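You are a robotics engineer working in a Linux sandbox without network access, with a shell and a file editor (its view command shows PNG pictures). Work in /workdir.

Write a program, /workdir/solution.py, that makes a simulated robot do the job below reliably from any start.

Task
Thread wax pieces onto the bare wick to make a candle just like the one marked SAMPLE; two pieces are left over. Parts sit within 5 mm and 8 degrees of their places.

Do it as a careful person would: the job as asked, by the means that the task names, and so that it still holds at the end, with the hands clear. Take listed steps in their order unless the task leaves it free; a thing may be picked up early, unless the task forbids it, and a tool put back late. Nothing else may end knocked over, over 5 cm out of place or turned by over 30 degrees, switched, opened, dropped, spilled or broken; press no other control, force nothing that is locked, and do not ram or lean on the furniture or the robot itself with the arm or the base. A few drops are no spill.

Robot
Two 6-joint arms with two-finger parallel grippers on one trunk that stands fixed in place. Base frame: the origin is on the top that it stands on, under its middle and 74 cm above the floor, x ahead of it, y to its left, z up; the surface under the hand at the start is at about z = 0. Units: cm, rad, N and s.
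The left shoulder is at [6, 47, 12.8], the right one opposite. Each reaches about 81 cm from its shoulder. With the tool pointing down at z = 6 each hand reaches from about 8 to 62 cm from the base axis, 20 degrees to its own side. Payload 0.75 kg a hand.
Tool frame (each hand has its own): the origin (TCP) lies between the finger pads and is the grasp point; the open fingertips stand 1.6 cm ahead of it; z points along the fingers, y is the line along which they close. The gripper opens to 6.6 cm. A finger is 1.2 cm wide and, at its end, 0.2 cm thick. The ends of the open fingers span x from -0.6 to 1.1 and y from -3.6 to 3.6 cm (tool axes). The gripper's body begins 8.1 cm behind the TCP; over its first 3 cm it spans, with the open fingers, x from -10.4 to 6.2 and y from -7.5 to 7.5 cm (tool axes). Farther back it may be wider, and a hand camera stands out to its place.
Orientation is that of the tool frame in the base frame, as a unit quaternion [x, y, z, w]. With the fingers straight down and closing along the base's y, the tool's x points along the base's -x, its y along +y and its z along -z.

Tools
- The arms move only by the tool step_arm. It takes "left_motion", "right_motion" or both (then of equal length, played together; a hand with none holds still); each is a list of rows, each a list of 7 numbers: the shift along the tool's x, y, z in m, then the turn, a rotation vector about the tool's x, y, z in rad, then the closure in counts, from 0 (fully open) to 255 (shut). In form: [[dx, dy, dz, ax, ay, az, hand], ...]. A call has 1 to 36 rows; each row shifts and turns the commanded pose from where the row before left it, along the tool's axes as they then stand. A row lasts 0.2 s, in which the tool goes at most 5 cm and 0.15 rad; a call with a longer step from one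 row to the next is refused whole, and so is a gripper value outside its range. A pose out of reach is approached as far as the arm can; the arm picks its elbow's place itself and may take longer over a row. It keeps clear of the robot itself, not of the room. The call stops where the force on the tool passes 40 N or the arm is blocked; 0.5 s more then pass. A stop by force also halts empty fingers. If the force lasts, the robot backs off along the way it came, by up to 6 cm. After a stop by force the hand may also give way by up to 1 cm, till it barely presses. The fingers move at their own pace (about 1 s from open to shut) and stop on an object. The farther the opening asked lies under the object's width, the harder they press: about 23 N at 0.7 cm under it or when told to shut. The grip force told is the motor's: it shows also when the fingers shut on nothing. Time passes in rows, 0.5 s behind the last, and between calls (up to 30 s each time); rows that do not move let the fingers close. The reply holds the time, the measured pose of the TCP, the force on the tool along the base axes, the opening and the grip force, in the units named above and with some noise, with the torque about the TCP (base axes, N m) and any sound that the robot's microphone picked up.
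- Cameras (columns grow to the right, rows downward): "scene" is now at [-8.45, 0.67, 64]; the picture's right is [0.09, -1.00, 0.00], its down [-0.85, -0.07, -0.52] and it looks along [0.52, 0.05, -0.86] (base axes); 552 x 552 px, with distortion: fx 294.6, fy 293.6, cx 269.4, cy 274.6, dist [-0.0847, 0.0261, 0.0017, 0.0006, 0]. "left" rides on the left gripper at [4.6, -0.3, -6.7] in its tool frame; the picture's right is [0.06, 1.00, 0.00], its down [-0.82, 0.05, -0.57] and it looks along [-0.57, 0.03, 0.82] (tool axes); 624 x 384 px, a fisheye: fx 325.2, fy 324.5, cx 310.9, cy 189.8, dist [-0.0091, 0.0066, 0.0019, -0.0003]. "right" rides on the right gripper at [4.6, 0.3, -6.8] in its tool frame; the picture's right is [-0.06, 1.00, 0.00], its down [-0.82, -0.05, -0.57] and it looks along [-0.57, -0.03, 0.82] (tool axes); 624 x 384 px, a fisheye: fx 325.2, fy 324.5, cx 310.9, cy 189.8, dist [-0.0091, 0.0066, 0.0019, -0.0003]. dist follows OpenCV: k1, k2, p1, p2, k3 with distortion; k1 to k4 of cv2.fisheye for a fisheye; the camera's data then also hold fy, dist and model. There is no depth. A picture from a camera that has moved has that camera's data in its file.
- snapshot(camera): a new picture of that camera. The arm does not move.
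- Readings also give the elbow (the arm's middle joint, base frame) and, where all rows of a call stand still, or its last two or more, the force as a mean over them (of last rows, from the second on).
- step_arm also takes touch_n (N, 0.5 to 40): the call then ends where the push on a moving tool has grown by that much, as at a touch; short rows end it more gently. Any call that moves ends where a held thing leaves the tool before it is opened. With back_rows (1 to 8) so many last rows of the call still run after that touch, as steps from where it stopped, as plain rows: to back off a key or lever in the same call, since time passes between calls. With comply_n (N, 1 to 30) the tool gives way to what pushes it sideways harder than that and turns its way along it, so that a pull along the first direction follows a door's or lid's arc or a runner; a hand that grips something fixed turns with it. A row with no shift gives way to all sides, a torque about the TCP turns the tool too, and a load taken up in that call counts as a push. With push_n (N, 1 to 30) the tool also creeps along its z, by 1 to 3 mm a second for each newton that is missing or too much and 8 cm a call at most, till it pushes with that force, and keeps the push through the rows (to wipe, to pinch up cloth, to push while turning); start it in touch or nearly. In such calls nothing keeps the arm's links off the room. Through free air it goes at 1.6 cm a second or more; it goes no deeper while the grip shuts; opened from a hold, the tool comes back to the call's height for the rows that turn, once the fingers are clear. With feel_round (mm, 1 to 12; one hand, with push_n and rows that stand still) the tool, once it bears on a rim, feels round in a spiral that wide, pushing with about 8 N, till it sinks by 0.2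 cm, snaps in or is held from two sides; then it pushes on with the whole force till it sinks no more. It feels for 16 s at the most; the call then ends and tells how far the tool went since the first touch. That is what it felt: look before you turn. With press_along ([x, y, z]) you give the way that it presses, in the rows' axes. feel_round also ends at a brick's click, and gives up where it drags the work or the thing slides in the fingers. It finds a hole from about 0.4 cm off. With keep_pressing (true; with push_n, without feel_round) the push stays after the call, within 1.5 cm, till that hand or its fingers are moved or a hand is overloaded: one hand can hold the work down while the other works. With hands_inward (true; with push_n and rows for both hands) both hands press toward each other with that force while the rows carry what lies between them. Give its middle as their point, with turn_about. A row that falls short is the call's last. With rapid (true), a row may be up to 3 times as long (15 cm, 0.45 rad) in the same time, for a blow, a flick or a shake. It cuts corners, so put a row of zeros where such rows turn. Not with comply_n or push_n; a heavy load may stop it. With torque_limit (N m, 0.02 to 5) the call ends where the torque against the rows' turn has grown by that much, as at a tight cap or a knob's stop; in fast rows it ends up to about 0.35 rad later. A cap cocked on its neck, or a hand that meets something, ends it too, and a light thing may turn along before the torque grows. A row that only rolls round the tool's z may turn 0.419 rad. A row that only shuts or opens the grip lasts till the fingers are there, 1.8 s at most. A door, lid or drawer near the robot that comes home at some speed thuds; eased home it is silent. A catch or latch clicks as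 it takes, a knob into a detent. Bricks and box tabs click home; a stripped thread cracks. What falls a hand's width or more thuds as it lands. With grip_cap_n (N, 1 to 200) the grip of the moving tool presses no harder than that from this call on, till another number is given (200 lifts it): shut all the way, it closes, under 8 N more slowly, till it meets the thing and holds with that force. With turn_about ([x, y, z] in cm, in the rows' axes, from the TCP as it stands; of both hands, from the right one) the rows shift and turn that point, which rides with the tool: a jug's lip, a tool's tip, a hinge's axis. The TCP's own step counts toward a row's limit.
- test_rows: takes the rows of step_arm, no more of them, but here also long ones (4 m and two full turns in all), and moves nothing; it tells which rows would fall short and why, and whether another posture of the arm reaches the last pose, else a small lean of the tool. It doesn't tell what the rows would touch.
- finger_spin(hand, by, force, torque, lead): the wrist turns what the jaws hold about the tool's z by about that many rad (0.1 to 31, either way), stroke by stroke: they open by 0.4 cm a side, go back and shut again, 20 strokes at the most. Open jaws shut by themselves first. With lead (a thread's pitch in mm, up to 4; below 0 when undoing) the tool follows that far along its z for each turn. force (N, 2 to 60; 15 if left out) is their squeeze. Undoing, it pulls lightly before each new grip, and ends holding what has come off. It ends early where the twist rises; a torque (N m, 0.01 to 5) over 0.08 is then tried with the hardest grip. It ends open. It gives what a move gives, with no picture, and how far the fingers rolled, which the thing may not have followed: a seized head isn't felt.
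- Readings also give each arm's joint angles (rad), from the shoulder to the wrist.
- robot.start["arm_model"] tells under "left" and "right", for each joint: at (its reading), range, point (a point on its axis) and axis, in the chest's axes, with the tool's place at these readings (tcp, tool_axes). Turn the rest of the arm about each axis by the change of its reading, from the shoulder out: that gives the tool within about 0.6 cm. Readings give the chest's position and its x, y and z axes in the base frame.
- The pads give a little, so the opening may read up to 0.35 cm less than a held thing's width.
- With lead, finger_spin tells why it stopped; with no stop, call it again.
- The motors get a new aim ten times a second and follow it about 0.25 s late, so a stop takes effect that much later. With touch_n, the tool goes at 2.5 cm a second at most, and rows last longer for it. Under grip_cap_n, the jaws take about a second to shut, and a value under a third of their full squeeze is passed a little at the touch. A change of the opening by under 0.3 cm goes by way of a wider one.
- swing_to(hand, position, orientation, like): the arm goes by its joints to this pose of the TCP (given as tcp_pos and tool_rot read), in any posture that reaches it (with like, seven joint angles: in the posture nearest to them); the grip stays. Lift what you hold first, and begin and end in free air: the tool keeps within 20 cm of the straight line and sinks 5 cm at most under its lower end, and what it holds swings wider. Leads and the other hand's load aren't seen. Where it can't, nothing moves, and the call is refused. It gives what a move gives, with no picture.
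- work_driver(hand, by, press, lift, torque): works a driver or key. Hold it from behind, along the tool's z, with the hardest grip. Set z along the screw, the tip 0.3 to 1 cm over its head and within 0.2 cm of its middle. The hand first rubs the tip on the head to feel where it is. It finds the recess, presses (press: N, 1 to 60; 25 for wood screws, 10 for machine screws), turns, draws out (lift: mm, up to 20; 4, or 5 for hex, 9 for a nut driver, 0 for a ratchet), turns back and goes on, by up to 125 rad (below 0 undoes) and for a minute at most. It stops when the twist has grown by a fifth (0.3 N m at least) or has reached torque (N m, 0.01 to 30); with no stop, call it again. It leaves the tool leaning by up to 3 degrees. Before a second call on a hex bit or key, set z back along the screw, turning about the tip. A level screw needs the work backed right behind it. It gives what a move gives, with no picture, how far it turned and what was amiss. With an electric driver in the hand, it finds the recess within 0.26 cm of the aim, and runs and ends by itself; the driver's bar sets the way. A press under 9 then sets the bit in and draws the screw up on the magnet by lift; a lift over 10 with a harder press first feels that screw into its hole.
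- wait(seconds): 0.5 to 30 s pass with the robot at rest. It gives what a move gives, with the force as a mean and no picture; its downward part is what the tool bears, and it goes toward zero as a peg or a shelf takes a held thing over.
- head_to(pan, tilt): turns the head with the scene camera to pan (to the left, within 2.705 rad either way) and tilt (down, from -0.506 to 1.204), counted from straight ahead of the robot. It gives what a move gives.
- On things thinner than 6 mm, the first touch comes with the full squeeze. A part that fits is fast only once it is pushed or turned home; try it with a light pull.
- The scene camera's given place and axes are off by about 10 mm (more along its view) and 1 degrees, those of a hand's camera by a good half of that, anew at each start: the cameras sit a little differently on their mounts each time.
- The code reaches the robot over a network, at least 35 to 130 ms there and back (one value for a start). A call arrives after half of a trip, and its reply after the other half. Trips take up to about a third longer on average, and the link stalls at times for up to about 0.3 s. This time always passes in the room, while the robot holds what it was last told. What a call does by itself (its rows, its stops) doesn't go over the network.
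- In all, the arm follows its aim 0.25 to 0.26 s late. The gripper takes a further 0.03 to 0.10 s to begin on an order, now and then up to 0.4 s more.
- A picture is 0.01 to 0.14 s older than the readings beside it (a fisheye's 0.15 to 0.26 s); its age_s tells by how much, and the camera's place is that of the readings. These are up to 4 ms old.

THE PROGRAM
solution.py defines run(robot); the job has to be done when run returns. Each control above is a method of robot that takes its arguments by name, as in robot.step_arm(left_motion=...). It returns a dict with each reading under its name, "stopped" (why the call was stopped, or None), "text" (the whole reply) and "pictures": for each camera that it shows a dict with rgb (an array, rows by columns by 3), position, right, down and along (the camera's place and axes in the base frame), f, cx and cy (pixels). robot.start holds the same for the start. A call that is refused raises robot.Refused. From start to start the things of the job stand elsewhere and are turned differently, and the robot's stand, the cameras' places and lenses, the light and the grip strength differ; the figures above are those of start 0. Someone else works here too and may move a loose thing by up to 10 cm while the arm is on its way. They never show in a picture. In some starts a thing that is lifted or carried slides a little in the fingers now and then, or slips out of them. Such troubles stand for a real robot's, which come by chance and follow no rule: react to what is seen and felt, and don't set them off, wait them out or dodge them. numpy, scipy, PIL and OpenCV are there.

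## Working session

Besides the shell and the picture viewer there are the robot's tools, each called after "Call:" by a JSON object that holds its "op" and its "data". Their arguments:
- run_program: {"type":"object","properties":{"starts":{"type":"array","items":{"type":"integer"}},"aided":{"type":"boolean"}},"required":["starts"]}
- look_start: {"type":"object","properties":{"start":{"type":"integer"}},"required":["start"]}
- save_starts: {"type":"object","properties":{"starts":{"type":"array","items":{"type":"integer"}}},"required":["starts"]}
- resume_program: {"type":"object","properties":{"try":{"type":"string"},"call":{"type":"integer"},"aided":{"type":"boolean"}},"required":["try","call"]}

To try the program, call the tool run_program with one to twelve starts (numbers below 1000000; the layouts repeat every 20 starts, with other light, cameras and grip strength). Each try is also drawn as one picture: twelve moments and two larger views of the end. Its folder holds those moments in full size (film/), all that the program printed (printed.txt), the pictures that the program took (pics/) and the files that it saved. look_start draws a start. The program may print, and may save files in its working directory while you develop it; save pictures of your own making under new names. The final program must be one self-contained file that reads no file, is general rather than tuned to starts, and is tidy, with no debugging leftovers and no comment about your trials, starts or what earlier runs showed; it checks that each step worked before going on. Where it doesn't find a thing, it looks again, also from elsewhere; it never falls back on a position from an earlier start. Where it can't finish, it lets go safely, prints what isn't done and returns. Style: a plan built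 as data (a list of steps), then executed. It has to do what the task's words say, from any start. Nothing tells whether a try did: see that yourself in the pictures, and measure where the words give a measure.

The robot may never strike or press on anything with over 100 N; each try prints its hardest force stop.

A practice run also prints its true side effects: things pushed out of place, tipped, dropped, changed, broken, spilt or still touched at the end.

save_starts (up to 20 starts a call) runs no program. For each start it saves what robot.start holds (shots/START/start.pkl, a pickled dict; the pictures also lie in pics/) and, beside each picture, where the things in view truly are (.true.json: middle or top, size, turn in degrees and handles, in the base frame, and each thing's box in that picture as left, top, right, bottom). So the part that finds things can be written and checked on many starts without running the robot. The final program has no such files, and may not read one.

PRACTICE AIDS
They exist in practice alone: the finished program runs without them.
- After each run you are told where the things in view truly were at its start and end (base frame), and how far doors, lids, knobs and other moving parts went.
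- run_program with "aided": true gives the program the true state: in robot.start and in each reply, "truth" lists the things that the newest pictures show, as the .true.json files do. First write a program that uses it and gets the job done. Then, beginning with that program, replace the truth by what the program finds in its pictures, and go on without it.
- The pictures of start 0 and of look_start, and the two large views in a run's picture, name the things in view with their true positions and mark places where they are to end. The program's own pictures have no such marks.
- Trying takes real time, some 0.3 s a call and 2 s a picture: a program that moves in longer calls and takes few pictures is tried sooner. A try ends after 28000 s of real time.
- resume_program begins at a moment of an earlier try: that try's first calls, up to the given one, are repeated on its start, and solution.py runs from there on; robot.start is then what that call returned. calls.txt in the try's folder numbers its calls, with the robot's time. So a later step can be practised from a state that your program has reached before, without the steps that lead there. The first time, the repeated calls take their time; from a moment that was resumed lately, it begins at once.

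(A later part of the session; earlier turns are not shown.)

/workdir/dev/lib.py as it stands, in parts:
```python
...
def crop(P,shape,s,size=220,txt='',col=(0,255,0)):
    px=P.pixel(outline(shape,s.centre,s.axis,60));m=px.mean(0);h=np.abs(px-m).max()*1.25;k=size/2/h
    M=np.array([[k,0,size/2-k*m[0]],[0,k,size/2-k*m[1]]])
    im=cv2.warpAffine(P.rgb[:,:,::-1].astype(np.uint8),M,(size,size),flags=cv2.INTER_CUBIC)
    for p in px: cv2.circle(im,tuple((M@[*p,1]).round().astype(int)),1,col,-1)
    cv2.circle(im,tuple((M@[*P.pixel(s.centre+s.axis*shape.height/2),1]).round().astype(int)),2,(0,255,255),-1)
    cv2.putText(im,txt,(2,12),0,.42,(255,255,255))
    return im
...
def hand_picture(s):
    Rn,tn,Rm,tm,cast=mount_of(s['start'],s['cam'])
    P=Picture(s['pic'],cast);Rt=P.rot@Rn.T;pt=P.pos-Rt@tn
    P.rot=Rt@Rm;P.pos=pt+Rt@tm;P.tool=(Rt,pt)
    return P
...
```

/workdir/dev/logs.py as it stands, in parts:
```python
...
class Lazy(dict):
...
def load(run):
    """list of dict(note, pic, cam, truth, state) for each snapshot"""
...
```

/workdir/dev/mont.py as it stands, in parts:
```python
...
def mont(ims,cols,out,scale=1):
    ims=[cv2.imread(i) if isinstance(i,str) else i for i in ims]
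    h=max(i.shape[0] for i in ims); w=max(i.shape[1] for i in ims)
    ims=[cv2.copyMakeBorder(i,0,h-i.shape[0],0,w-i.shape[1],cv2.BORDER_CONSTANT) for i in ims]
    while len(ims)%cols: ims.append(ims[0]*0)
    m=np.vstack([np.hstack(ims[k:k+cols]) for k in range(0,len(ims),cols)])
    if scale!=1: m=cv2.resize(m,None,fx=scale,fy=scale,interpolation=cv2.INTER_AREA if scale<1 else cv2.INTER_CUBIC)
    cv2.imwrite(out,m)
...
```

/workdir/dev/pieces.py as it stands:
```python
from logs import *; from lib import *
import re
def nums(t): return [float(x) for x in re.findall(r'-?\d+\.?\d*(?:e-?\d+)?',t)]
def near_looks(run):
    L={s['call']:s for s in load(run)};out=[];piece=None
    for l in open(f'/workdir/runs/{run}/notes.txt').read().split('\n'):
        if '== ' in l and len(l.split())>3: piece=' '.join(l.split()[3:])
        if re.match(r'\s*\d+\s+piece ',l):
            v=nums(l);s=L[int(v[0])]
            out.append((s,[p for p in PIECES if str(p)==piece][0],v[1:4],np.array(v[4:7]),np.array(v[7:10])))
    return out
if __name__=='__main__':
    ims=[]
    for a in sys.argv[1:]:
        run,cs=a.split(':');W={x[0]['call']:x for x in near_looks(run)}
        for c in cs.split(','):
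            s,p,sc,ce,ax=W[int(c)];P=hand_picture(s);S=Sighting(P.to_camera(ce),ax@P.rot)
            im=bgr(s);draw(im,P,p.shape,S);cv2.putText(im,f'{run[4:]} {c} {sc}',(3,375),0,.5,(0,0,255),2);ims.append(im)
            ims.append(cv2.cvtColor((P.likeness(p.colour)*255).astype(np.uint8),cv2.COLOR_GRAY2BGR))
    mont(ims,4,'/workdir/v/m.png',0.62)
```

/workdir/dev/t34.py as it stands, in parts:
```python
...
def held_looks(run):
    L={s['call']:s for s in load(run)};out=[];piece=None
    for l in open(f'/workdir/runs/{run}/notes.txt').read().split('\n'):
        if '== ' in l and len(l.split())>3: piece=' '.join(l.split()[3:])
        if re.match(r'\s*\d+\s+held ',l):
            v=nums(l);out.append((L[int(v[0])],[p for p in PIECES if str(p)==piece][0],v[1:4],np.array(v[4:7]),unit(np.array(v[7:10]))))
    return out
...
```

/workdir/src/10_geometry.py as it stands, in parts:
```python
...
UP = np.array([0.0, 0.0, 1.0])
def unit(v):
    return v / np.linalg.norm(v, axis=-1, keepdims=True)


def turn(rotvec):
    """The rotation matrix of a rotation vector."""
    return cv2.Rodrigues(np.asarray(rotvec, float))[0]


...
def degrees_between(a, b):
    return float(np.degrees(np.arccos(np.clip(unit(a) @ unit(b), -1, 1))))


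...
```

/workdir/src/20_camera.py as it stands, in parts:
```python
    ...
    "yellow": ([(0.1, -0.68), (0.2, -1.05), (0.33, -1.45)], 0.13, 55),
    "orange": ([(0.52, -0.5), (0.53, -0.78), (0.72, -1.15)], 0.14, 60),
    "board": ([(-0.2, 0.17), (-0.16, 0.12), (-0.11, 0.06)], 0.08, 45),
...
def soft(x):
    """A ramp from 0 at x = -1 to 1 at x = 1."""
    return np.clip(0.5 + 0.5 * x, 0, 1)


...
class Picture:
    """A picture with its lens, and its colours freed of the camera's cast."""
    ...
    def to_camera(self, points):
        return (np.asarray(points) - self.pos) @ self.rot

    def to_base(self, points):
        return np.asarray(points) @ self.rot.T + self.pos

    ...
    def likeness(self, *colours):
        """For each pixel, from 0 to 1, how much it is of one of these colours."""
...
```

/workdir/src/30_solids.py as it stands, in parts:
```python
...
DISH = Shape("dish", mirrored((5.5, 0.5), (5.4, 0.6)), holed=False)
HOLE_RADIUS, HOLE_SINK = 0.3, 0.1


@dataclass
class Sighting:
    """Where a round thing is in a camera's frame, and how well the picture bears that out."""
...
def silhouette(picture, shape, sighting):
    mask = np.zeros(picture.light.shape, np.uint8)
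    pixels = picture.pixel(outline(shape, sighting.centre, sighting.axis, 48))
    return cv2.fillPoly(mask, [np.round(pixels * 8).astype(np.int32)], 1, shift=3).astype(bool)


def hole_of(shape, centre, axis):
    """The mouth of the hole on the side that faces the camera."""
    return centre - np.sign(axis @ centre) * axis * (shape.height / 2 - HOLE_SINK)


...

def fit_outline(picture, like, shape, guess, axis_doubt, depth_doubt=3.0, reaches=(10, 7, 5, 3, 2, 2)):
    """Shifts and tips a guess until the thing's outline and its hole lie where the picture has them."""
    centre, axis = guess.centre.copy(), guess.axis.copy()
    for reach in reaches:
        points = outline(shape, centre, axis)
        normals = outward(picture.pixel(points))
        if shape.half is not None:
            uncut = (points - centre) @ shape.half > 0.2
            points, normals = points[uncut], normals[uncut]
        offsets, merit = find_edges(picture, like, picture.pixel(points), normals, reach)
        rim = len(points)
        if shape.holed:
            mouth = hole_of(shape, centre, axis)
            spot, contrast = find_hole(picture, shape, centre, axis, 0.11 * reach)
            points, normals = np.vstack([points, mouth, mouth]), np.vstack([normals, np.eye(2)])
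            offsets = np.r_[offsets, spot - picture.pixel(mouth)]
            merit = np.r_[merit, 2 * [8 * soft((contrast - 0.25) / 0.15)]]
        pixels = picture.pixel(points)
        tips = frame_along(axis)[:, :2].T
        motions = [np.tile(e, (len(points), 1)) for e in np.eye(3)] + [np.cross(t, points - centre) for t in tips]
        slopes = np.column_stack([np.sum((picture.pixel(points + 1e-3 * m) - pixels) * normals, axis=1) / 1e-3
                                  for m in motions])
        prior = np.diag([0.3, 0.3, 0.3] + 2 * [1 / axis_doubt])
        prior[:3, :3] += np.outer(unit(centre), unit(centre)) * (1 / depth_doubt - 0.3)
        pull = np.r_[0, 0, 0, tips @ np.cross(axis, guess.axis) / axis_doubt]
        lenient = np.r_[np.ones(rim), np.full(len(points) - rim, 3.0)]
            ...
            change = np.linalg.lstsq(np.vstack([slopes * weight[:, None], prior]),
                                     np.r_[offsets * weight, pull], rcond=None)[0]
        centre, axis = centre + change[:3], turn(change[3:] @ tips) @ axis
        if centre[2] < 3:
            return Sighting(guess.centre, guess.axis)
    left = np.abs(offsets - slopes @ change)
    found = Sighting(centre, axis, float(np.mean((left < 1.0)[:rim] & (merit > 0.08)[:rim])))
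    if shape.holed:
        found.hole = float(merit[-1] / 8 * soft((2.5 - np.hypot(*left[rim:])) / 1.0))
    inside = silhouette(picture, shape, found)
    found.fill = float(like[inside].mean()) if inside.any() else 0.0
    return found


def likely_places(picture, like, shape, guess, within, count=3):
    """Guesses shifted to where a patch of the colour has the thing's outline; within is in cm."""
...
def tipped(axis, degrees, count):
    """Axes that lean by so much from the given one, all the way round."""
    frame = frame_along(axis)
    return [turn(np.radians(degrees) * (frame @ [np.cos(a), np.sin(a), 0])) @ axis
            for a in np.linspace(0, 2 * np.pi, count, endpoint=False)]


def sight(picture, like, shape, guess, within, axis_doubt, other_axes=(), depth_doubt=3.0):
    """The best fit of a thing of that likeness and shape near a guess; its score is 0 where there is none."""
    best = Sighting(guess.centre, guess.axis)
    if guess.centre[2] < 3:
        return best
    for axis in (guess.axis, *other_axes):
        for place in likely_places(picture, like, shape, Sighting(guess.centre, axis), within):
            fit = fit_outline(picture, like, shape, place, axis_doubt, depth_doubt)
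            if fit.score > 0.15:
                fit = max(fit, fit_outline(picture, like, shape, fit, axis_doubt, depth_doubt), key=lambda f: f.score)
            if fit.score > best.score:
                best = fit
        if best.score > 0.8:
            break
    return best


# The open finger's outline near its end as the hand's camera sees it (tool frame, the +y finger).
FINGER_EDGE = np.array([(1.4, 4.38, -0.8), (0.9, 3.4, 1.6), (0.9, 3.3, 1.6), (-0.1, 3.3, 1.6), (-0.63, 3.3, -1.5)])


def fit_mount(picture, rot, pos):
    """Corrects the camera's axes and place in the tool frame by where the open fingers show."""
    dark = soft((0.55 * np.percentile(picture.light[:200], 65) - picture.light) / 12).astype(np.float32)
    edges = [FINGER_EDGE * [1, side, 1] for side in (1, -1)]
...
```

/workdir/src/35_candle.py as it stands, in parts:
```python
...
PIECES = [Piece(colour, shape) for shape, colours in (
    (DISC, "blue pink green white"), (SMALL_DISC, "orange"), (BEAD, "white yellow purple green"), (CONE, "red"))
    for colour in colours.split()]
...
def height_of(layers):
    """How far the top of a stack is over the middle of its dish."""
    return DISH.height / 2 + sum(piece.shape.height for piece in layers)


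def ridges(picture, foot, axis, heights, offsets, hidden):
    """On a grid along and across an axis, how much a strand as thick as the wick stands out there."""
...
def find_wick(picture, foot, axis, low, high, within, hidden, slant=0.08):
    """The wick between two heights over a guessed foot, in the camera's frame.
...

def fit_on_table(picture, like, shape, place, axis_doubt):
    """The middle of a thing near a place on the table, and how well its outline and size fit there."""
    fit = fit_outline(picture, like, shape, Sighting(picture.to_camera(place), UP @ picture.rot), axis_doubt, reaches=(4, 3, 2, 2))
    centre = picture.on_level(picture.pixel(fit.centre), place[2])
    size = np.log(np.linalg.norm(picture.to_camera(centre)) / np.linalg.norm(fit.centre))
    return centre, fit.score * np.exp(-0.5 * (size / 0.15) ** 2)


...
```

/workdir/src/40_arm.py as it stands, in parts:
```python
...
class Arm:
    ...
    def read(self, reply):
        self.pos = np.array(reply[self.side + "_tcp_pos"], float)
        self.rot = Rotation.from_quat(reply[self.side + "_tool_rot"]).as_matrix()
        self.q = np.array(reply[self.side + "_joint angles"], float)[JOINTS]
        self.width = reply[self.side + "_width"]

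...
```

View /workdir/v/m.png

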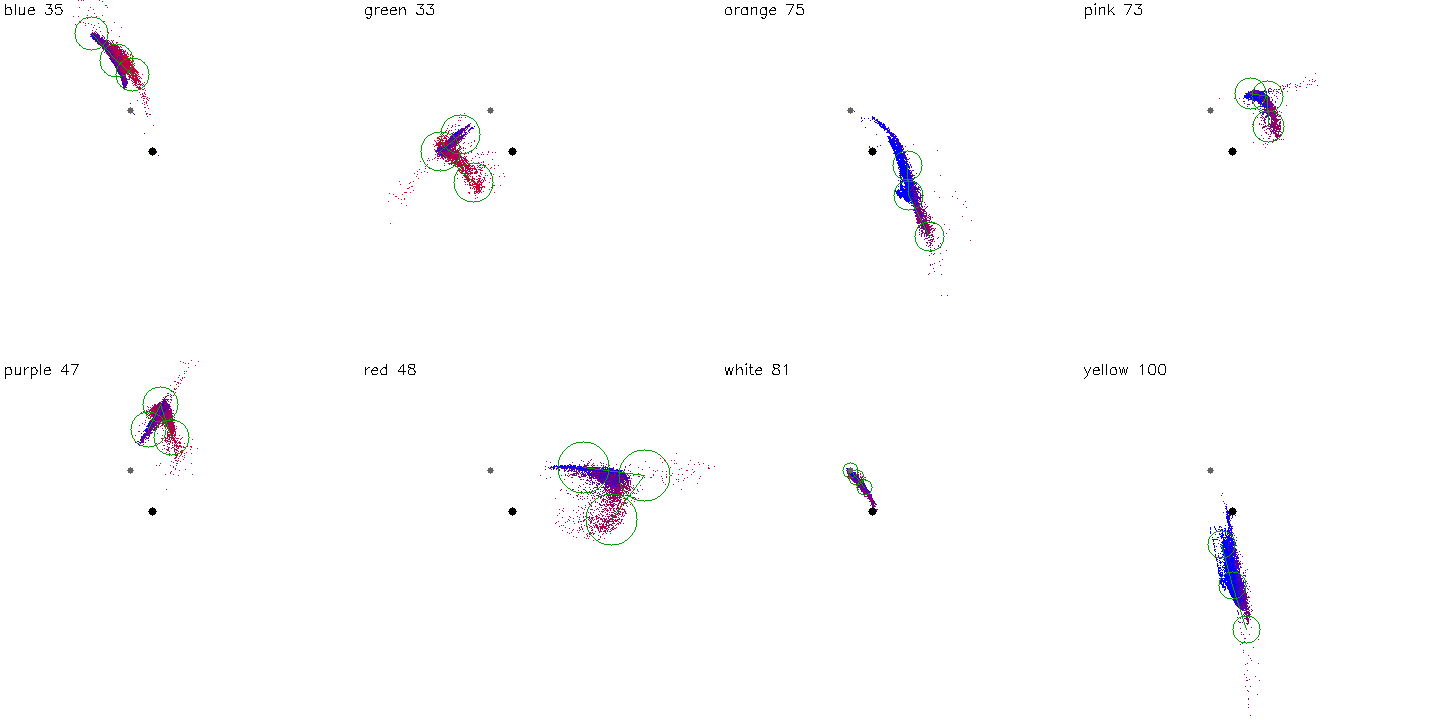

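```bash
cd /workdir/dev; cat > mk_looks.py <<'E'
from pieces import *
import os,pickle
D=[]
for d in sorted(sum((glob.glob(f'/workdir/runs/{n}_*') for n in sys.argv[1:]),[])):
    run=d.split('/')[-1]
    if not os.path.exists(d+'/log.00'): continue
    L={s['call']:s for s in load(run)};piece=None;spots={};prev=None;held=None;nth=0
    for l in open(d+'/notes.txt').read().split('\n'):
        if '== ' in l and len(l.split())>3:
            piece=[p for p in PIECES if str(p)==' '.join(l.split()[3:])];piece=piece[0] if piece else None
        if '== reach_for' in l: prev=None;nth=0
        if '== take' in l: held=None
        if ' survey [' in l:
            for m in re.finditer(r"'([a-z ]+) \[([^\]]+)\]'",l): spots[m.group(1)]=np.array(nums(m.group(2)))
        kind='piece' if re.match(r'\s*\d+\s+piece ',l) else 'held' if re.match(r'\s*\d+\s+held ',l) else None
        if not kind: continue
        v=nums(l);s=L[int(v[0])];P=hand_picture(s);Rt,pt=P.tool;c,a=np.array(v[4:7]),unit(np.array(v[7:10]))
        if kind=='piece':
            if prev is None and str(piece) not in spots: continue
            g=prev or (np.r_[spots[str(piece)],piece.shape.height/2+0.45],UP);within=5 if prev is None else 2.5 if nth<2 else 1.5
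            first=prev is None;nth+=1
            if v[1]*v[2]>0.3: prev=(c,a)
        else:
            first=held is None
            g=held or (((prev[0]-pt)+4*UP)@Rt*[1,0,1],prev[1]@Rt);within=1.5
            if v[1]*v[2]>0.3: held=(c,a)
            g=(pt+Rt@g[0],Rt@g[1]);c,a=pt+Rt@c,Rt@a
        D.append(dict(run=run,call=int(v[0]),kind=kind,first=first,piece=str(piece),pic={k:x for k,x in s['pic'].items() if k!='rgb'},cast=P.cast,pos=P.pos,rot=P.rot,tool=P.tool,guess=g,within=within,old=(v[1:4],c,a)))
pickle.dump(D,open('looks.pkl','wb'));print(len(D))
E
python3 mk_looks.py 016 017
cat > ev_looks.py <<'E'
from pieces import *
import pickle,time,multiprocessing as mp
D=pickle.load(open('looks.pkl','rb'))
def pic(d):
    P=Picture(Lazy(d['pic']),d['cast']);P.pos,P.rot=d['pos'],d['rot'];return P
def one(i):
    d=D[i];P=pic(d);p=[q for q in PIECES if str(q)==d['piece']][0];t=time.process_time()
    g=Sighting(P.to_camera(d['guess'][0]),d['guess'][1]@P.rot)
    s=sight(P,P.likeness(p.colour),p.shape,g,d['within'],0.3,tipped(UP@P.rot,25,5) if d['kind']=='piece' else tipped(g.axis,25,4))
    return [s.support,s.fill,s.hole],P.to_base(s.centre),P.rot@s.axis,s.score,time.process_time()-t
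def show(items,R=None):
    ims=[]
    for i in items:
        d=D[i];P=pic(d);p=[q for q in PIECES if str(q)==d['piece']][0];r=R[i] if R else d['old']
        ims.append(crop(P,p.shape,Sighting(P.to_camera(r[1]),r[2]@P.rot),250,f"{i} {d['run'][2:3]}/{d['run'][9:]} {d['call']} {np.round(r[0],2)}"))
    mont(ims,6,'/workdir/v/m.png',1)
if __name__=='__main__':
    cv2.setNumThreads(1)
    with mp.Pool(2) as pool: R=pool.map(one,range(len(D)),8)
    pickle.dump(R,open('looks_res.pkl','wb'))
    for kind in ('piece','held'):
        I=[i for i,d in enumerate(D) if d['kind']==kind]
        so=np.array([D[i]['old'][0][0]*D[i]['old'][0][1]*(0.8+0.2*D[i]['old'][0][2]) for i in I]);sn=np.array([R[i][3] for i in I])
        print(kind,len(I),'old',np.percentile(so,[3,5,10,50]),'new',np.percentile(sn,[3,5,10,50]),'t %.2f'%np.mean([R[i][4] for i in I]))
    odd=[i for i,d in enumerate(D) if R[i][3]<0.42 or np.linalg.norm(R[i][1]-d['old'][1])>0.3 or degrees_between(R[i][2],d['old'][2])>5]
    for i in odd: d=D[i];print(i,d['run'],d['call'],d['kind'],d['piece'],d['old'][0],np.round(R[i][0],2),'vs old %.2f %.0f'%(np.linalg.norm(R[i][1]-d['old'][1]),degrees_between(R[i][2],d['old'][2])),'vs guess %.2f %.0f'%(np.linalg.norm(R[i][1]-d['guess'][0]),degrees_between(R[i][2],d['guess'][1])))
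    show([i for i in odd if R[i][3]>0][:24],R)
E
cd ..; python3 - <<'E'
def sub(f,a,b):
    s=open(f).read();assert s.count(a)==1,(f,a,s.count(a));open(f,'w').write(s.replace(a,b))
s=open('src/30_solids.py').read()
a=s.index('def sight(');b=s.index('# The open finger')
s=s[:a]+'''def sight(picture, like, shape, guess, within, axis_doubt, other_axes=(), depth_doubt=3.0):
    """The best fit of a thing of that likeness and shape near a guess; its score is 0 where there is none."""
    def merit(fit):
        return fit.score * (1 - 0.4 * np.linalg.norm(np.cross(fit.axis, guess.axis)))

    def fit_from(start, reaches):
        return fit_outline(picture, like, shape, start, axis_doubt, depth_doubt, reaches)

    if guess.centre[2] < 3:
        return Sighting(guess.centre, guess.axis)
    best = fit_from(guess, FINE_REACHES)
    for axis in (guess.axis, *other_axes):
        for place in likely_places(picture, like, shape, Sighting(guess.centre, axis), within):
            fit = fit_from(place, WIDE_REACHES)
            best = max(best, fit, fit_from(fit, WIDE_REACHES) if fit.score > 0.15 else fit, key=merit)
        if best.score > 0.8:
            return best
    if best.score > 0.1:
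        sizes = [Sighting(best.centre * farther, best.axis) for farther in (0.94, 1.06)]
        best = max(best, *(fit_from(start, FINE_REACHES) for start in sizes), key=merit)
    return best


'''+s[b:]
open('src/30_solids.py','w').write(s)
sub('src/30_solids.py',"depth_doubt=3.0, reaches=(10, 7, 5, 3, 2, 2)):","depth_doubt=3.0, reaches=FINE_REACHES):")
sub('src/30_solids.py',"HOLE_RADIUS, HOLE_SINK = 0.3, 0.1\n","HOLE_RADIUS, HOLE_SINK = 0.3, 0.1\nWIDE_REACHES, FINE_REACHES = (10, 7, 5, 3, 2, 2), (4, 3, 2, 2)    # how many pixels a fit looks out, round by round\n")
sub('src/35_candle.py',", axis_doubt, reaches=(4, 3, 2, 2))",", axis_doubt)")
sub('src/20_camera.py','"orange": ([(0.52, -0.5), (0.53, -0.78), (0.72, -1.15)]','"orange": ([(0.44, -0.33), (0.53, -0.75), (0.72, -1.15)]')
E
cd dev; time python3 ev_looks.py
```

```text
995
piece 378 old [0.29 0.49 0.59 0.88] new [0.32 0.51 0.62 0.89] t 0.42
held 617 old [0.42 0.47 0.54 0.81] new [0.47 0.51 0.56 0.81] t 0.47
9 016_start15 65 piece white bead [0.38, 0.95, 0.0] [0.41 0.96 0.  ] vs old 0.19 2 vs guess 4.51 28
93 016_start16 140 held yellow bead [0.68, 0.62, 1.0] [0.67 0.62 1.  ] vs old 0.01 0 vs guess 0.68 0
212 016_start3 76 piece white bead [0.56, 0.91, 0.0] [0.51 0.78 1.  ] vs old 0.19 38 vs guess 0.22 2
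233 016_start3 165 held yellow bead [0.69, 0.57, 1.0] [0.72 0.57 1.  ] vs old 0.02 1 vs guess 1.97 2
236 016_start3 178 held yellow bead [0.73, 0.57, 1.0] [0.73 0.57 1.  ] vs old 0.01 0 vs guess 0.01 0
373 016_start8 185 piece green disc [0.0, 0.0, 1.0] [0. 0. 0.] vs old 0.20 1 vs guess 0.20 1
400 016_start8 299 held orange small disc [0.61, 0.57, 1.0] [0. 0. 0.] vs old 17.28 3 vs guess 0.00 0
404 016_start8 314 held orange small disc [0.55, 0.56, 1.0] [0.54 0.77 1.  ] vs old 0.01 0 vs guess 0.14 1
515 017_start10 168 piece yellow bead [0.44, 0.83, 0.0] [0.43 0.84 0.  ] vs old 0.09 2 vs guess 0.37 8
519 017_start10 181 piece yellow bead [0.44, 0.83, 0.8] [0.44 0.83 0.8 ] vs old 0.00 0 vs guess 0.48 8
522 017_start10 194 held yellow bead [0.4, 0.75, 0.0] [0.41 0.78 0.  ] vs old 0.41 7 vs guess 0.19 9
524 017_start10 203 held yellow bead [0.32, 0.63, 1.0] [0.77 0.83 0.  ] vs old 0.60 27 vs guess 0.14 1
527 017_start10 218 piece yellow bead [0.86, 0.96, 0.0] [0.89 0.9  0.  ] vs old 0.15 8 vs guess 0.37 1
529 017_start10 224 piece yellow bead [0.33, 0.82, 0.29] [0.25 0.68 1.  ] vs old 0.41 15 vs guess 0.70 25
533 017_start10 268 piece yellow bead [0.39, 0.76, 1.0] [0.38 0.76 1.  ] vs old 0.00 0 vs guess 0.59 6
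565 017_start10 408 piece orange small disc [0.41, 0.45, 1.0] [0.7  0.62 1.  ] vs old 0.08 6 vs guess 0.22 2
736 017_start14 27 piece blue disc [0.0, 0.0, 1.0] [0. 0. 0.] vs old 0.19 1 vs guess 0.19 1
833 017_start17 125 piece pink disc [0.11, 0.61, 0.0] [0.11 0.61 0.  ] vs old 0.00 0 vs guess 2.85 25
859 017_start17 238 held green disc [0.5, 0.87, 1.0] [0.5  0.93 1.  ] vs old 0.57 3 vs guess 0.53 1
872 017_start17 297 held orange small disc [0.94, 0.98, 1.0] [0. 0. 1.] vs old 31.47 1 vs guess 0.00 0
986 017_start7 171 piece pink disc [0.0, 0.0, 1.0] [0. 0. 0.] vs old 0.00 0 vs guess 0.00 0
988 017_start7 179 piece pink disc [0.0, 0.0, 1.0] [0.09 0.61 0.  ] vs old 0.16 0 vs guess 0.16 0
990 017_start7 220 piece pink disc [0.0, 0.0, 1.0] [0.07 0.48 0.  ] vs old 0.17 0 vs guess 0.17 0
992 017_start7 228 piece pink disc [0.0, 0.0, 1.0] [0. 0. 0.] vs old 0.00 0 vs guess 0.00 0
994 017_start7 269 piece pink disc [0.0, 0.0, 1.0] [0.09 0.62 0.  ] vs old 0.21 0 vs guess 0.21 0
real	4m2.717s
user	7m43.298s
sys	0m11.903s
```

View /workdir/v/m.png

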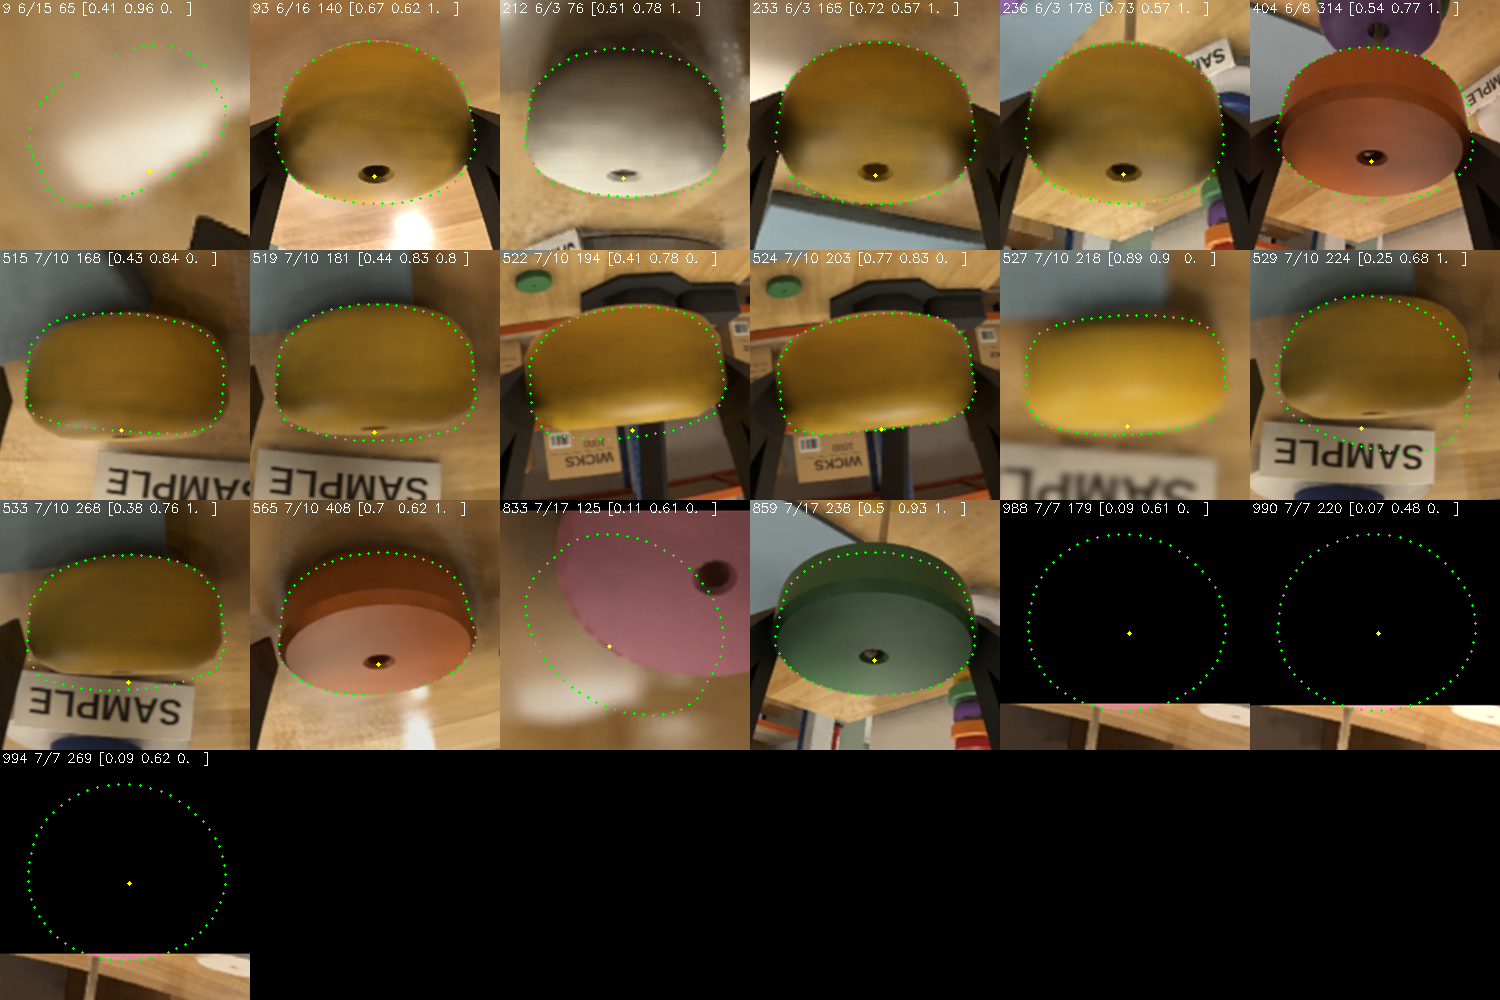

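```bash
cd /workdir/dev; cat > t35.py <<'E'
from ev_looks import *
for i in (515,519,522,524,529,533,859):
    d=D[i];P=pic(d);p=[q for q in PIECES if str(q)==d['piece']][0];g=Sighting(P.to_camera(d['guess'][0]),d['guess'][1]@P.rot);like=P.likeness(p.colour)
    out=[]
    for shape in (p.shape,replace(p.shape,holed=False)):
        for re_ in (FINE_REACHES,WIDE_REACHES):
            s=fit_outline(P,like,shape,g,0.3,3.0,re_);out.append('%.2f/%.2f/%.1f d%.2f a%2.0f'%(s.support,s.fill,s.hole,np.linalg.norm(s.centre-g.centre),degrees_between(s.axis,g.axis)))
    rng=np.random.default_rng(0);F=[]
    for k in range(60):
        st=Sighting(g.centre+rng.normal(0,0.25,3),turn(rng.normal(0,0.12,3))@g.axis);F.append(fit_outline(P,like,replace(p.shape,holed=False),st,0.3,3.0,WIDE_REACHES))
    b=max(F,key=lambda f:f.support)
    print(i,'cos %.2f'%(-unit(hole_of(p.shape,g.centre,g.axis))@g.axis),' | '.join(out),'|| best %.2f d%.2f a%2.0f cos %.2f'%(b.support,np.linalg.norm(b.centre-g.centre),degrees_between(b.axis,g.axis),-unit(hole_of(p.shape,b.centre,b.axis))@b.axis),sum(f.support>b.support-0.1 for f in F))
    d['old']=([b.support],P.to_base(b.centre),P.rot@b.axis)
show([515,519,522,524,529,533,859])
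E
python3 t35.py
```

```text
515 cos 0.08 0.35/0.83/0.0 d0.34 a 4 | 0.40/0.73/0.3 d0.69 a 3 | 0.43/0.82/1.0 d0.16 a 6 | 0.53/0.85/1.0 d0.34 a 3 || best 0.65 d0.38 a 1 cos 0.09 7
519 cos 0.07 0.29/0.83/0.8 d0.53 a 7 | 0.42/0.84/0.8 d0.47 a 8 | 0.20/0.83/1.0 d0.07 a 2 | 0.73/0.88/1.0 d0.48 a 1 || best 0.75 d0.48 a 4 cos 0.13 19
522 cos 0.01 0.41/0.78/0.0 d0.19 a 9 | 0.15/0.66/1.0 d0.74 a22 | 0.80/0.82/1.0 d0.13 a 1 | 0.80/0.82/1.0 d0.13 a 1 || best 0.82 d0.13 a 1 cos -0.00 25
524 cos 0.03 0.77/0.83/0.0 d0.14 a 1 | 0.22/0.73/1.0 d0.60 a 3 | 0.73/0.83/1.0 d0.11 a 1 | 0.74/0.83/1.0 d0.11 a 1 || best 0.84 d0.15 a 2 cos 0.00 11
529 cos 0.07 0.20/0.84/0.5 d0.43 a 9 | 0.09/0.45/1.0 d1.78 a19 | 0.25/0.85/1.0 d0.31 a 3 | 0.55/0.89/1.0 d0.35 a 1 || best 0.75 d0.52 a 1 cos 0.07 9
533 cos 0.05 0.26/0.79/0.8 d0.64 a 6 | 0.39/0.76/1.0 d0.62 a 5 | 0.11/0.74/1.0 d0.05 a 2 | 0.24/0.84/1.0 d0.37 a 4 || best 0.75 d0.59 a 2 cos 0.07 7
859 cos 0.48 0.51/0.87/1.0 d0.08 a 2 | 0.49/0.87/1.0 d0.08 a 2 | 0.84/0.91/1.0 d0.23 a 2 | 0.84/0.91/1.0 d0.23 a 2 || best 0.84 d0.23 a 2 cos 0.51 41
```

View /workdir/v/m.png

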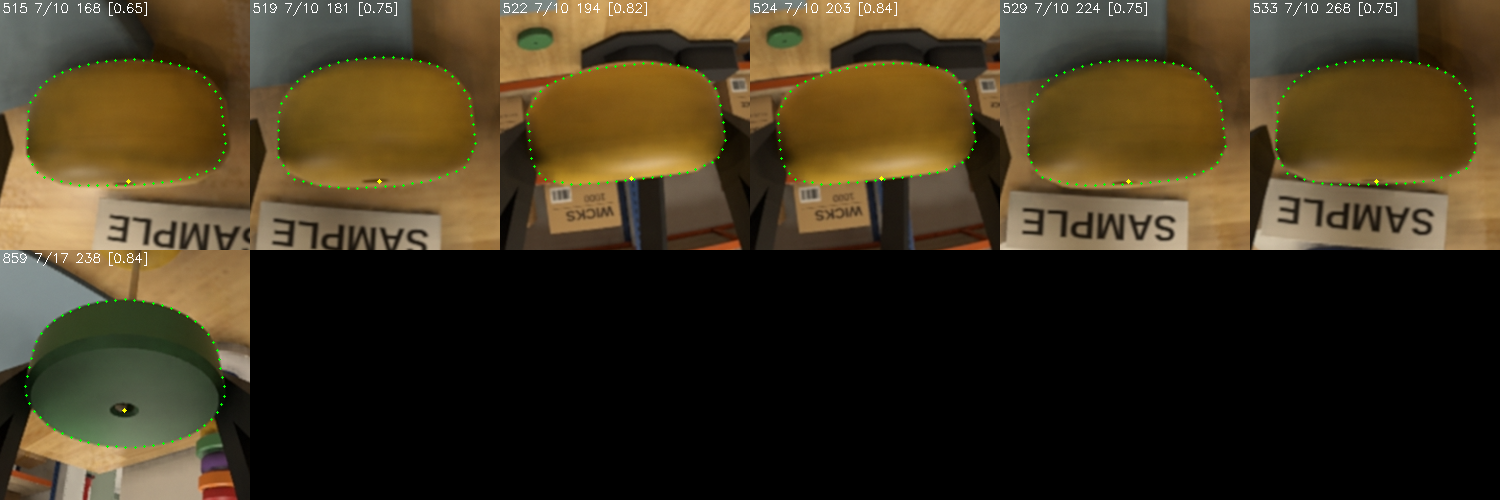

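```bash
cd /workdir; cat > dev/ed.py <<'E'
def sub(f,a,b):
    f='/workdir/src/'+f;s=open(f).read();assert s.count(a)==1,(f,a,s.count(a));open(f,'w').write(s.replace(a,b))
def between(f,a,b,new):
    f='/workdir/src/'+f;s=open(f).read();assert s.count(a)==1,(f,a,s.count(a));i=s.index(a);j=s.index(b,i+1) if b else len(s);open(f,'w').write(s[:i]+new+s[j:])
E
cd dev; python3 - <<'E'
from ed import *
F='30_solids.py'
sub(F,"depth_doubt=3.0, reaches=FINE_REACHES):","depth_doubt=3.0, reaches=FINE_REACHES, hole_weight=8):")
sub(F,"""            merit = np.r_[merit, 2 * [8 * soft((contrast - 0.25) / 0.15)]]
""","""            plain = soft((contrast - 0.25) / 0.15) * soft((abs(unit(mouth) @ axis) - 0.18) / 0.04)
            merit = np.r_[merit, 2 * [hole_weight * plain]]
""")
sub(F,"found.hole = float(merit[-1] / 8 * soft(","found.hole = float(plain * soft(")
between(F,"    def fit_from(start, reaches):","# The open finger",'''    def fit_from(start, reaches=WIDE_REACHES, **options):
        return fit_outline(picture, like, shape, start, axis_doubt, depth_doubt, reaches, **options)

    if guess.centre[2] < 3:
        return Sighting(guess.centre, guess.axis)
    best = fit_from(guess, FINE_REACHES)
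    for axis in (guess.axis, *other_axes):
        for place in likely_places(picture, like, shape, Sighting(guess.centre, axis), within):
            fit = fit_from(place)
            best = max(best, fit, fit_from(fit) if fit.score > 0.15 else fit, key=merit)
        if best.score > 0.8:
            return best
    for farther in (1, 0.94, 1.06, 1) if best.score > 0.1 else ():
        best = max(best, fit_from(Sighting(best.centre * farther, best.axis), hole_weight=0), key=merit)
    return best


''')
E
time python3 ev_looks.py | grep -v 017_start7
```

```text
piece 378 old [0.29 0.49 0.59 0.88] new [0.45 0.53 0.65 0.89] t 0.43
held 617 old [0.42 0.47 0.54 0.81] new [0.53 0.61 0.69 0.83] t 0.50
9 016_start15 65 piece white bead [0.38, 0.95, 0.0] [0.44 0.99 0.  ] vs old 0.86 6 vs guess 5.10 28
93 016_start16 140 held yellow bead [0.68, 0.62, 1.0] [0.67 0.62 1.  ] vs old 0.01 0 vs guess 0.68 0
208 016_start3 62 piece white bead [0.56, 1.0, 1.0] [0.73 1.   0.15] vs old 1.03 14 vs guess 2.39 11
212 016_start3 76 piece white bead [0.56, 0.91, 0.0] [0.49 0.78 1.  ] vs old 0.21 38 vs guess 0.22 2
233 016_start3 165 held yellow bead [0.69, 0.57, 1.0] [0.75 0.58 0.78] vs old 0.15 2 vs guess 2.04 1
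236 016_start3 178 held yellow bead [0.73, 0.57, 1.0] [0.73 0.57 1.  ] vs old 0.01 0 vs guess 0.01 0
373 016_start8 185 piece green disc [0.0, 0.0, 1.0] [0. 0. 0.] vs old 0.20 1 vs guess 0.20 1
400 016_start8 299 held orange small disc [0.61, 0.57, 1.0] [0. 0. 0.] vs old 17.28 3 vs guess 0.00 0
454 017_start0 198 held green disc [0.61, 0.84, 1.0] [0.93 0.86 0.65] vs old 0.31 3 vs guess 0.17 3
515 017_start10 168 piece yellow bead [0.44, 0.83, 0.0] [0.62 0.81 0.  ] vs old 0.17 8 vs guess 0.38 2
519 017_start10 181 piece yellow bead [0.44, 0.83, 0.8] [0.73 0.88 0.  ] vs old 0.16 8 vs guess 0.48 1
524 017_start10 203 held yellow bead [0.32, 0.63, 1.0] [0.82 0.83 0.  ] vs old 0.61 27 vs guess 0.14 1
527 017_start10 218 piece yellow bead [0.86, 0.96, 0.0] [0.89 0.9  0.  ] vs old 0.15 8 vs guess 0.37 1
529 017_start10 224 piece yellow bead [0.33, 0.82, 0.29] [0.75 0.86 0.  ] vs old 0.23 11 vs guess 0.52 1
533 017_start10 268 piece yellow bead [0.39, 0.76, 1.0] [0.77 0.85 0.  ] vs old 0.25 7 vs guess 0.59 2
553 017_start10 349 held green disc [0.52, 0.9, 1.0] [0.95 0.94 0.23] vs old 0.32 3 vs guess 0.05 0
556 017_start10 367 piece purple bead [0.57, 0.97, 1.0] [0.77 0.94 0.36] vs old 0.02 5 vs guess 0.23 3
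736 017_start14 27 piece blue disc [0.0, 0.0, 1.0] [0. 0. 0.] vs old 0.19 1 vs guess 0.19 1
740 017_start14 41 piece blue disc [0.65, 0.9, 0.42] [0.83 0.94 0.  ] vs old 0.37 2 vs guess 0.22 0
741 017_start14 44 held blue disc [0.66, 0.99, 0.11] [0.92 0.95 0.  ] vs old 0.37 1 vs guess 1.03 1
833 017_start17 125 piece pink disc [0.11, 0.61, 0.0] [0.11 0.61 0.  ] vs old 0.00 0 vs guess 2.85 25
872 017_start17 297 held orange small disc [0.94, 0.98, 1.0] [0. 0. 1.] vs old 31.47 1 vs guess 0.00 0
real	4m14.001s
user	8m6.894s
sys	0m10.931s
```

View /workdir/v/m.png

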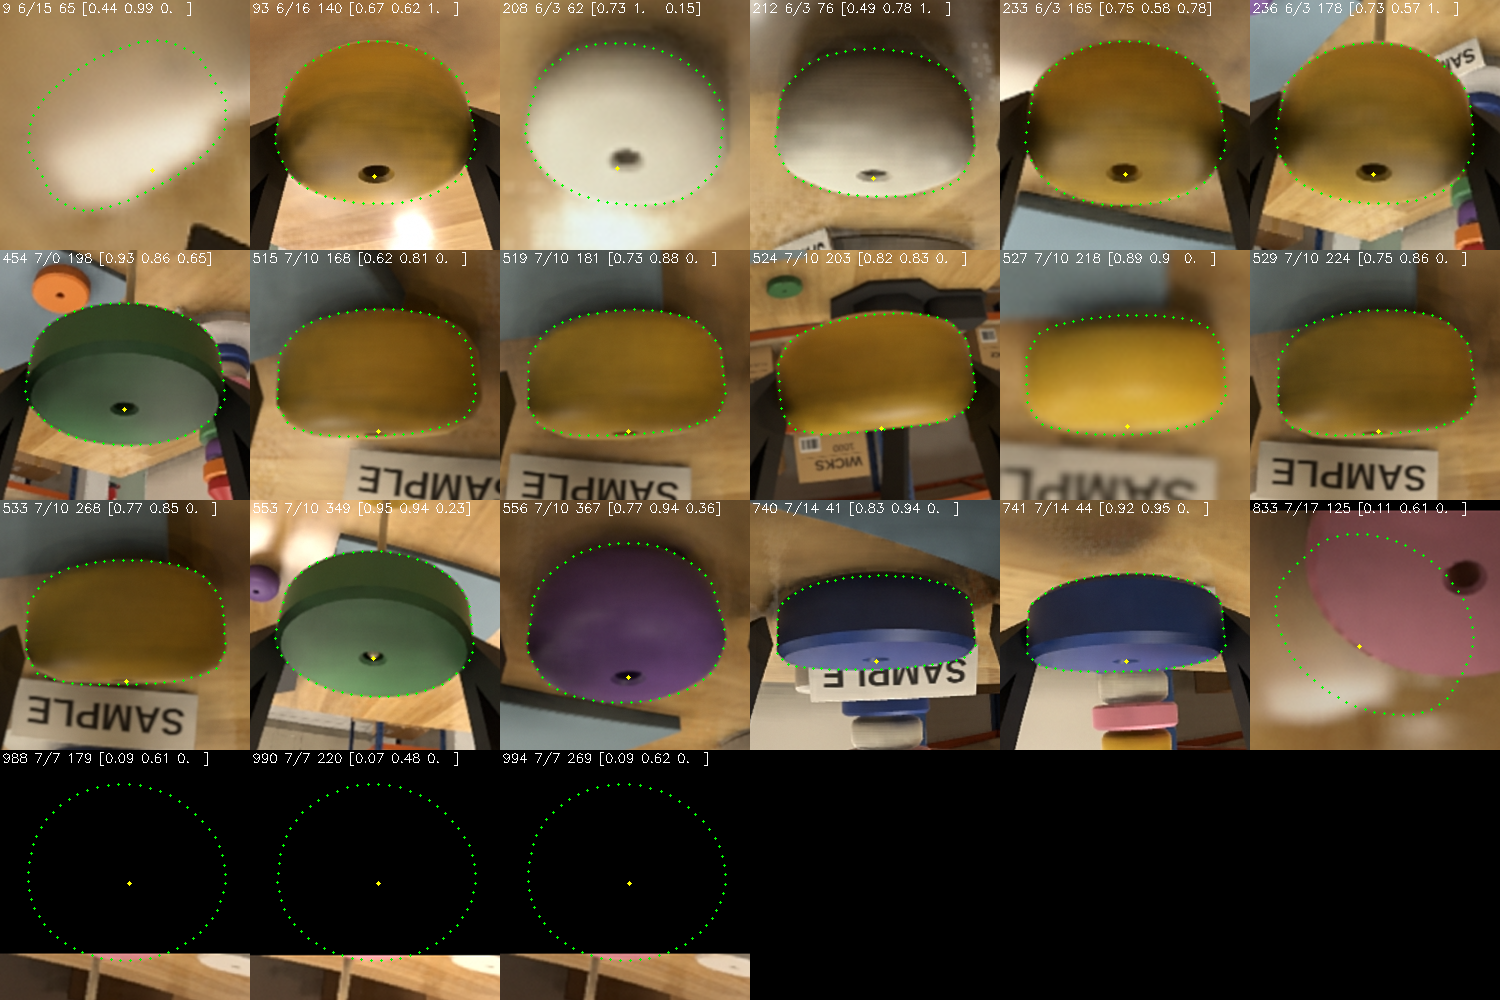

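```bash
cd /workdir/dev; cat > t36.py <<'E'
from pieces import *
E_={k:[] for k in 'ABCD'}
for d in sorted(glob.glob('/workdir/runs/01[67]_*')):
    try: T=open(d+'/notes.txt').read().split('\n')
    except Exception: continue
    w={};side=None;out={'left':[],'right':[]};opening=True
    for l in T:
        if '  travel' in l: side=l.split()[2]
        if '== read_sample' in l: opening=False
        if '== thread' in l: holder=side
        if '  dish ' in l and 'wick' in l and opening:
            v=nums(l);w[side]=(np.array(v[3:6]),np.array(v[3:6])+17*np.array(v[6:9]))
        if ' measure ' in l: tip=np.array(nums(l)[-3:])
        if '== let_go' in l: out[holder].append(tip)
    A=np.r_[((w['left'][0]+w['right'][0])/2)[:2],18.25];B=(w['left'][1]+w['right'][1])/2
    for s in out:
        if out[s]:
            t=out[s][0]
            for k,p in zip('ABCD',(A,B,w[s][1],(B+w[s][1])/2)): E_[k].append(t-p)
for k,e in E_.items():
    e=np.array(e);h=np.linalg.norm(e[:,:2],axis=1);print(k,'xy rms %.2f max %.2f'%(np.sqrt((h**2).mean()),h.max()),'mean',e.mean(0),'z sd %.2f'%e[:,2].std(),e[:,2].min().round(2),e[:,2].max().round(2))
E
python3 t36.py; awk '$1>=75 && $1<=125' ../runs/017_start14/notes.txt | grep -v "come down\|travel" | cut -c1-190
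```

```text
A xy rms 0.78 max 1.71 mean [ 0.07  0.21 -0.48] z sd 0.35 -1.53 0.07
B xy rms 0.59 max 1.30 mean [ 0.25  0.08 -0.34] z sd 0.40 -1.33 0.38
C xy rms 0.82 max 1.58 mean [ 0.25  0.08 -0.34] z sd 0.39 -1.1 0.55
D xy rms 0.63 max 1.29 mean [ 0.25  0.08 -0.34] z sd 0.31 -1.02 0.3
  76   piece 0.83 0.95 1.00 [20.23 15.72  2.07] [-0.02 -0.01  1.  ]
  76   miss 0.16 0.21 0.02
  76 == take white bead
  79   held 0.97 0.98 1.00 [0.56 0.01 1.03] [-0.47  0.   -0.88] 4.24
  79 == carry white bead
  79   heading 5 depth 13.45 fall 1.45
  80 == thread white bead
  82   dish 0.96 0.96 [29.13 -7.26  1.06] [ 0.   -0.01  1.  ] wick 0.77
  83   held 0.68 0.91 1.00 [0.61 0.01 0.95] [-0.48 -0.01 -0.88] 4.24
  84   measure 0.75 0.93 1.00 wick 0.57 0.77 rough [0.26 0.09 1.55] aside [ 0.03 -0.25] gap 1.79 tilt 0.09 creep [ 0.14  0.05 -0.16] tip [29.37 -7.3  18.02]
  88   held 0.88 0.91 1.00 [0.59 0.01 1.  ] [-0.48  0.01 -0.88] 4.24
  89   measure 0.71 0.94 1.00 wick 0.55 0.76 rough [0.33 0.35 0.41] aside [-0.04 -0.22] gap 0.84 tilt 1.64 creep [ 0.2  -0.01 -0.05] tip [29.41 -7.21 17.91]
  93   held 0.88 0.91 1.00 [0.59 0.01 1.01] [-0.48  0.01 -0.88] 4.24
  94   measure 0.81 0.96 1.00 wick 0.56 0.75 rough [0.19 0.45 0.3 ] aside [0.01 0.2 ] gap 0.50 tilt 1.33 creep [ 0.22  0.01 -0.02] tip [29.4  -7.39 18.01]
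  98   held 0.86 0.89 1.00 [0.59 0.01 1.01] [-0.48  0.01 -0.88] 4.24
  99   measure 0.74 0.96 1.00 wick 0.55 0.75 rough [0.22 0.24 0.31] aside [0.04 0.  ] gap 0.50 tilt 0.88 creep [ 0.2  -0.01 -0.08] tip [29.43 -7.37 18.06]
 101   held 0.90 0.92 1.00 [0.59 0.01 1.01] [-0.48  0.01 -0.88] 4.24
 102   measure 0.59 0.93 1.00 wick 0.56 0.79 rough [-0.2  -0.31  0.05] aside [0.05 0.13] gap -0.29 tilt 0.99 creep [ 0.22 -0.01 -0.09] tip [29.46 -7.47 18.18]
 102   try on -0.35 gap -0.29 turned 0.12
 104   held 0.90 0.90 1.00 [0.59 0.01 1.01] [-0.48  0.01 -0.88] 4.24
 105   measure 0.79 0.97 0.78 wick 0.53 0.78 rough [ 0.27  0.44 -0.7 ] aside [0.03 0.11] gap -0.42 tilt 0.52 creep [ 0.24  0.01 -0.11] tip [29.45 -7.33 18.06]
 105   try on -1.20 gap -0.42 turned 0.16
 107   held 0.78 0.89 1.00 [0.58 0.   1.02] [-0.48  0.   -0.88] 4.24
 107   heading 5 depth 13.45 fall 1.45
 109   dish 0.92 0.96 [29.14 -7.28  1.08] [ 0.   -0.02  1.  ] wick 0.77
 110   held 0.77 0.90 1.00 [0.58 0.   1.02] [-0.48  0.01 -0.88] 4.24
 111   measure 0.59 0.96 1.00 wick 0.56 0.66 rough [0.32 0.77 3.86] aside [-0.02  0.3 ] gap 4.14 tilt -0.01 creep [ 0.25 -0.02  0.01] tip [29.43 -7.3  18.05]
 116   held 0.84 0.91 1.00 [0.6  0.01 0.99] [-0.48  0.01 -0.88] 4.24
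 117   measure 0.81 0.96 0.85 wick 0.57 0.79 rough [0.43 0.76 0.05] aside [0.07 0.19] gap 0.49 tilt 0.91 creep [ 0.19 -0.01 -0.04] tip [29.39 -7.3  18.01]
 121   held 0.88 0.92 1.00 [0.59 0.01 1.  ] [-0.48  0.01 -0.88] 4.24
 122   measure 0.76 0.96 0.96 wick 0.56 0.75 rough [0.2  0.41 0.39] aside [-0.07 -0.02] gap 0.72 tilt 0.88 creep [ 0.22 -0.01 -0.08] tip [29.48 -7.27 17.99]
 124   held 0.89 0.89 1.00 [0.59 0.01 1.02] [-0.48  0.01 -0.88] 4.24
 125   measure 0.90 0.97 0.44 wick 0.55 0.78 rough [ 0.44  0.83 -0.89] aside [0.   0.12] gap -0.32 tilt 1.20 creep [ 0.22 -0.02 -0.04] tip [29.41 -7.32 18.  ]
 125   try on -0.35 gap -0.32 turned 0.17
```

```bash
cd /workdir/dev; cat > t37.py <<'E'
from t34 import *
rows=[]
for d in sorted(glob.glob('/workdir/runs/01[67]_*')):
    run=d.split('/')[-1]
    if not os.path.exists(d+'/log.00') or run=='017_start7': continue
    H={x[0]['call']:x for x in held_looks(run)};layers=[];piece=None
    for l in open(d+'/notes.txt').read().split('\n'):
        if '== ' in l and len(l.split())>3:
            p=' '.join(l.split()[3:])
            if piece and p!=piece: layers=layers+[[q for q in PIECES if str(q)==piece][0]]
            piece=p if p!='None' else None
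        if ' measure ' in l:
            v=nums(l);c=int(v[0])
            if v[5]<0.5 or c-1 not in H or np.random.rand()<0.4: continue
            s,p,sc,ce,ax=H[c-1];P=hand_picture(s);Rt,pt=P.tool;held=Sighting(P.to_camera(pt+Rt@ce),Rt@ax@P.rot);tip=np.array(v[-3:]);up=Rt@ax
            hid=silhouette(P,p.shape,held);foot=P.to_camera(tip-17*up);axis=up@P.rot
            hs=np.arange(height_of(layers)+.3,16.6,.1);resp,side=ridges(P,foot,axis,hs,np.arange(-2.2,2.2,.03),hid.astype(np.float32));sh=hs[(resp>0).mean(1)>0.7]
            for N in (5,8,12,20):
                if len(sh)<N: continue
                lo,hi=sh[-N]-.01,sh[-1]+.05
                t=find_wick(P,foot,axis,lo,hi,0.6,hid)[1]
                f=max(find_wick(P,foot+k*1.55*side,axis,lo,hi,0.9,hid)[1] for k in (-1,1))
                rows.append((N,t,f,len(sh)))
R=np.array(rows)
for N in (5,8,12,20):
    r=R[R[:,0]==N];print(N,len(r),'true',np.percentile(r[:,1],[1,5,20,50]),'false',np.percentile(r[:,2],[50,80,95,99,100]),'false wins %.3f'%np.mean(r[:,2]>r[:,1]))
print(np.percentile(R[R[:,0]==5][:,3],[0,5,20,50]))
E
python3 t37.py
```

```text
5 259 true [0.   0.   0.19 0.42] false [0.41 0.6  0.76 0.84 0.88] false wins 0.475
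8 258 true [0.14 0.18 0.29 0.44] false [0.37 0.59 0.72 0.82 0.89] false wins 0.422
12 252 true [0.17 0.19 0.3  0.44] false [0.3  0.51 0.66 0.73 0.88] false wins 0.337
20 229 true [0.24 0.28 0.35 0.45] false [0.23 0.36 0.59 0.74 0.86] false wins 0.183
[ 7.  13.  26.6 38. ]
```

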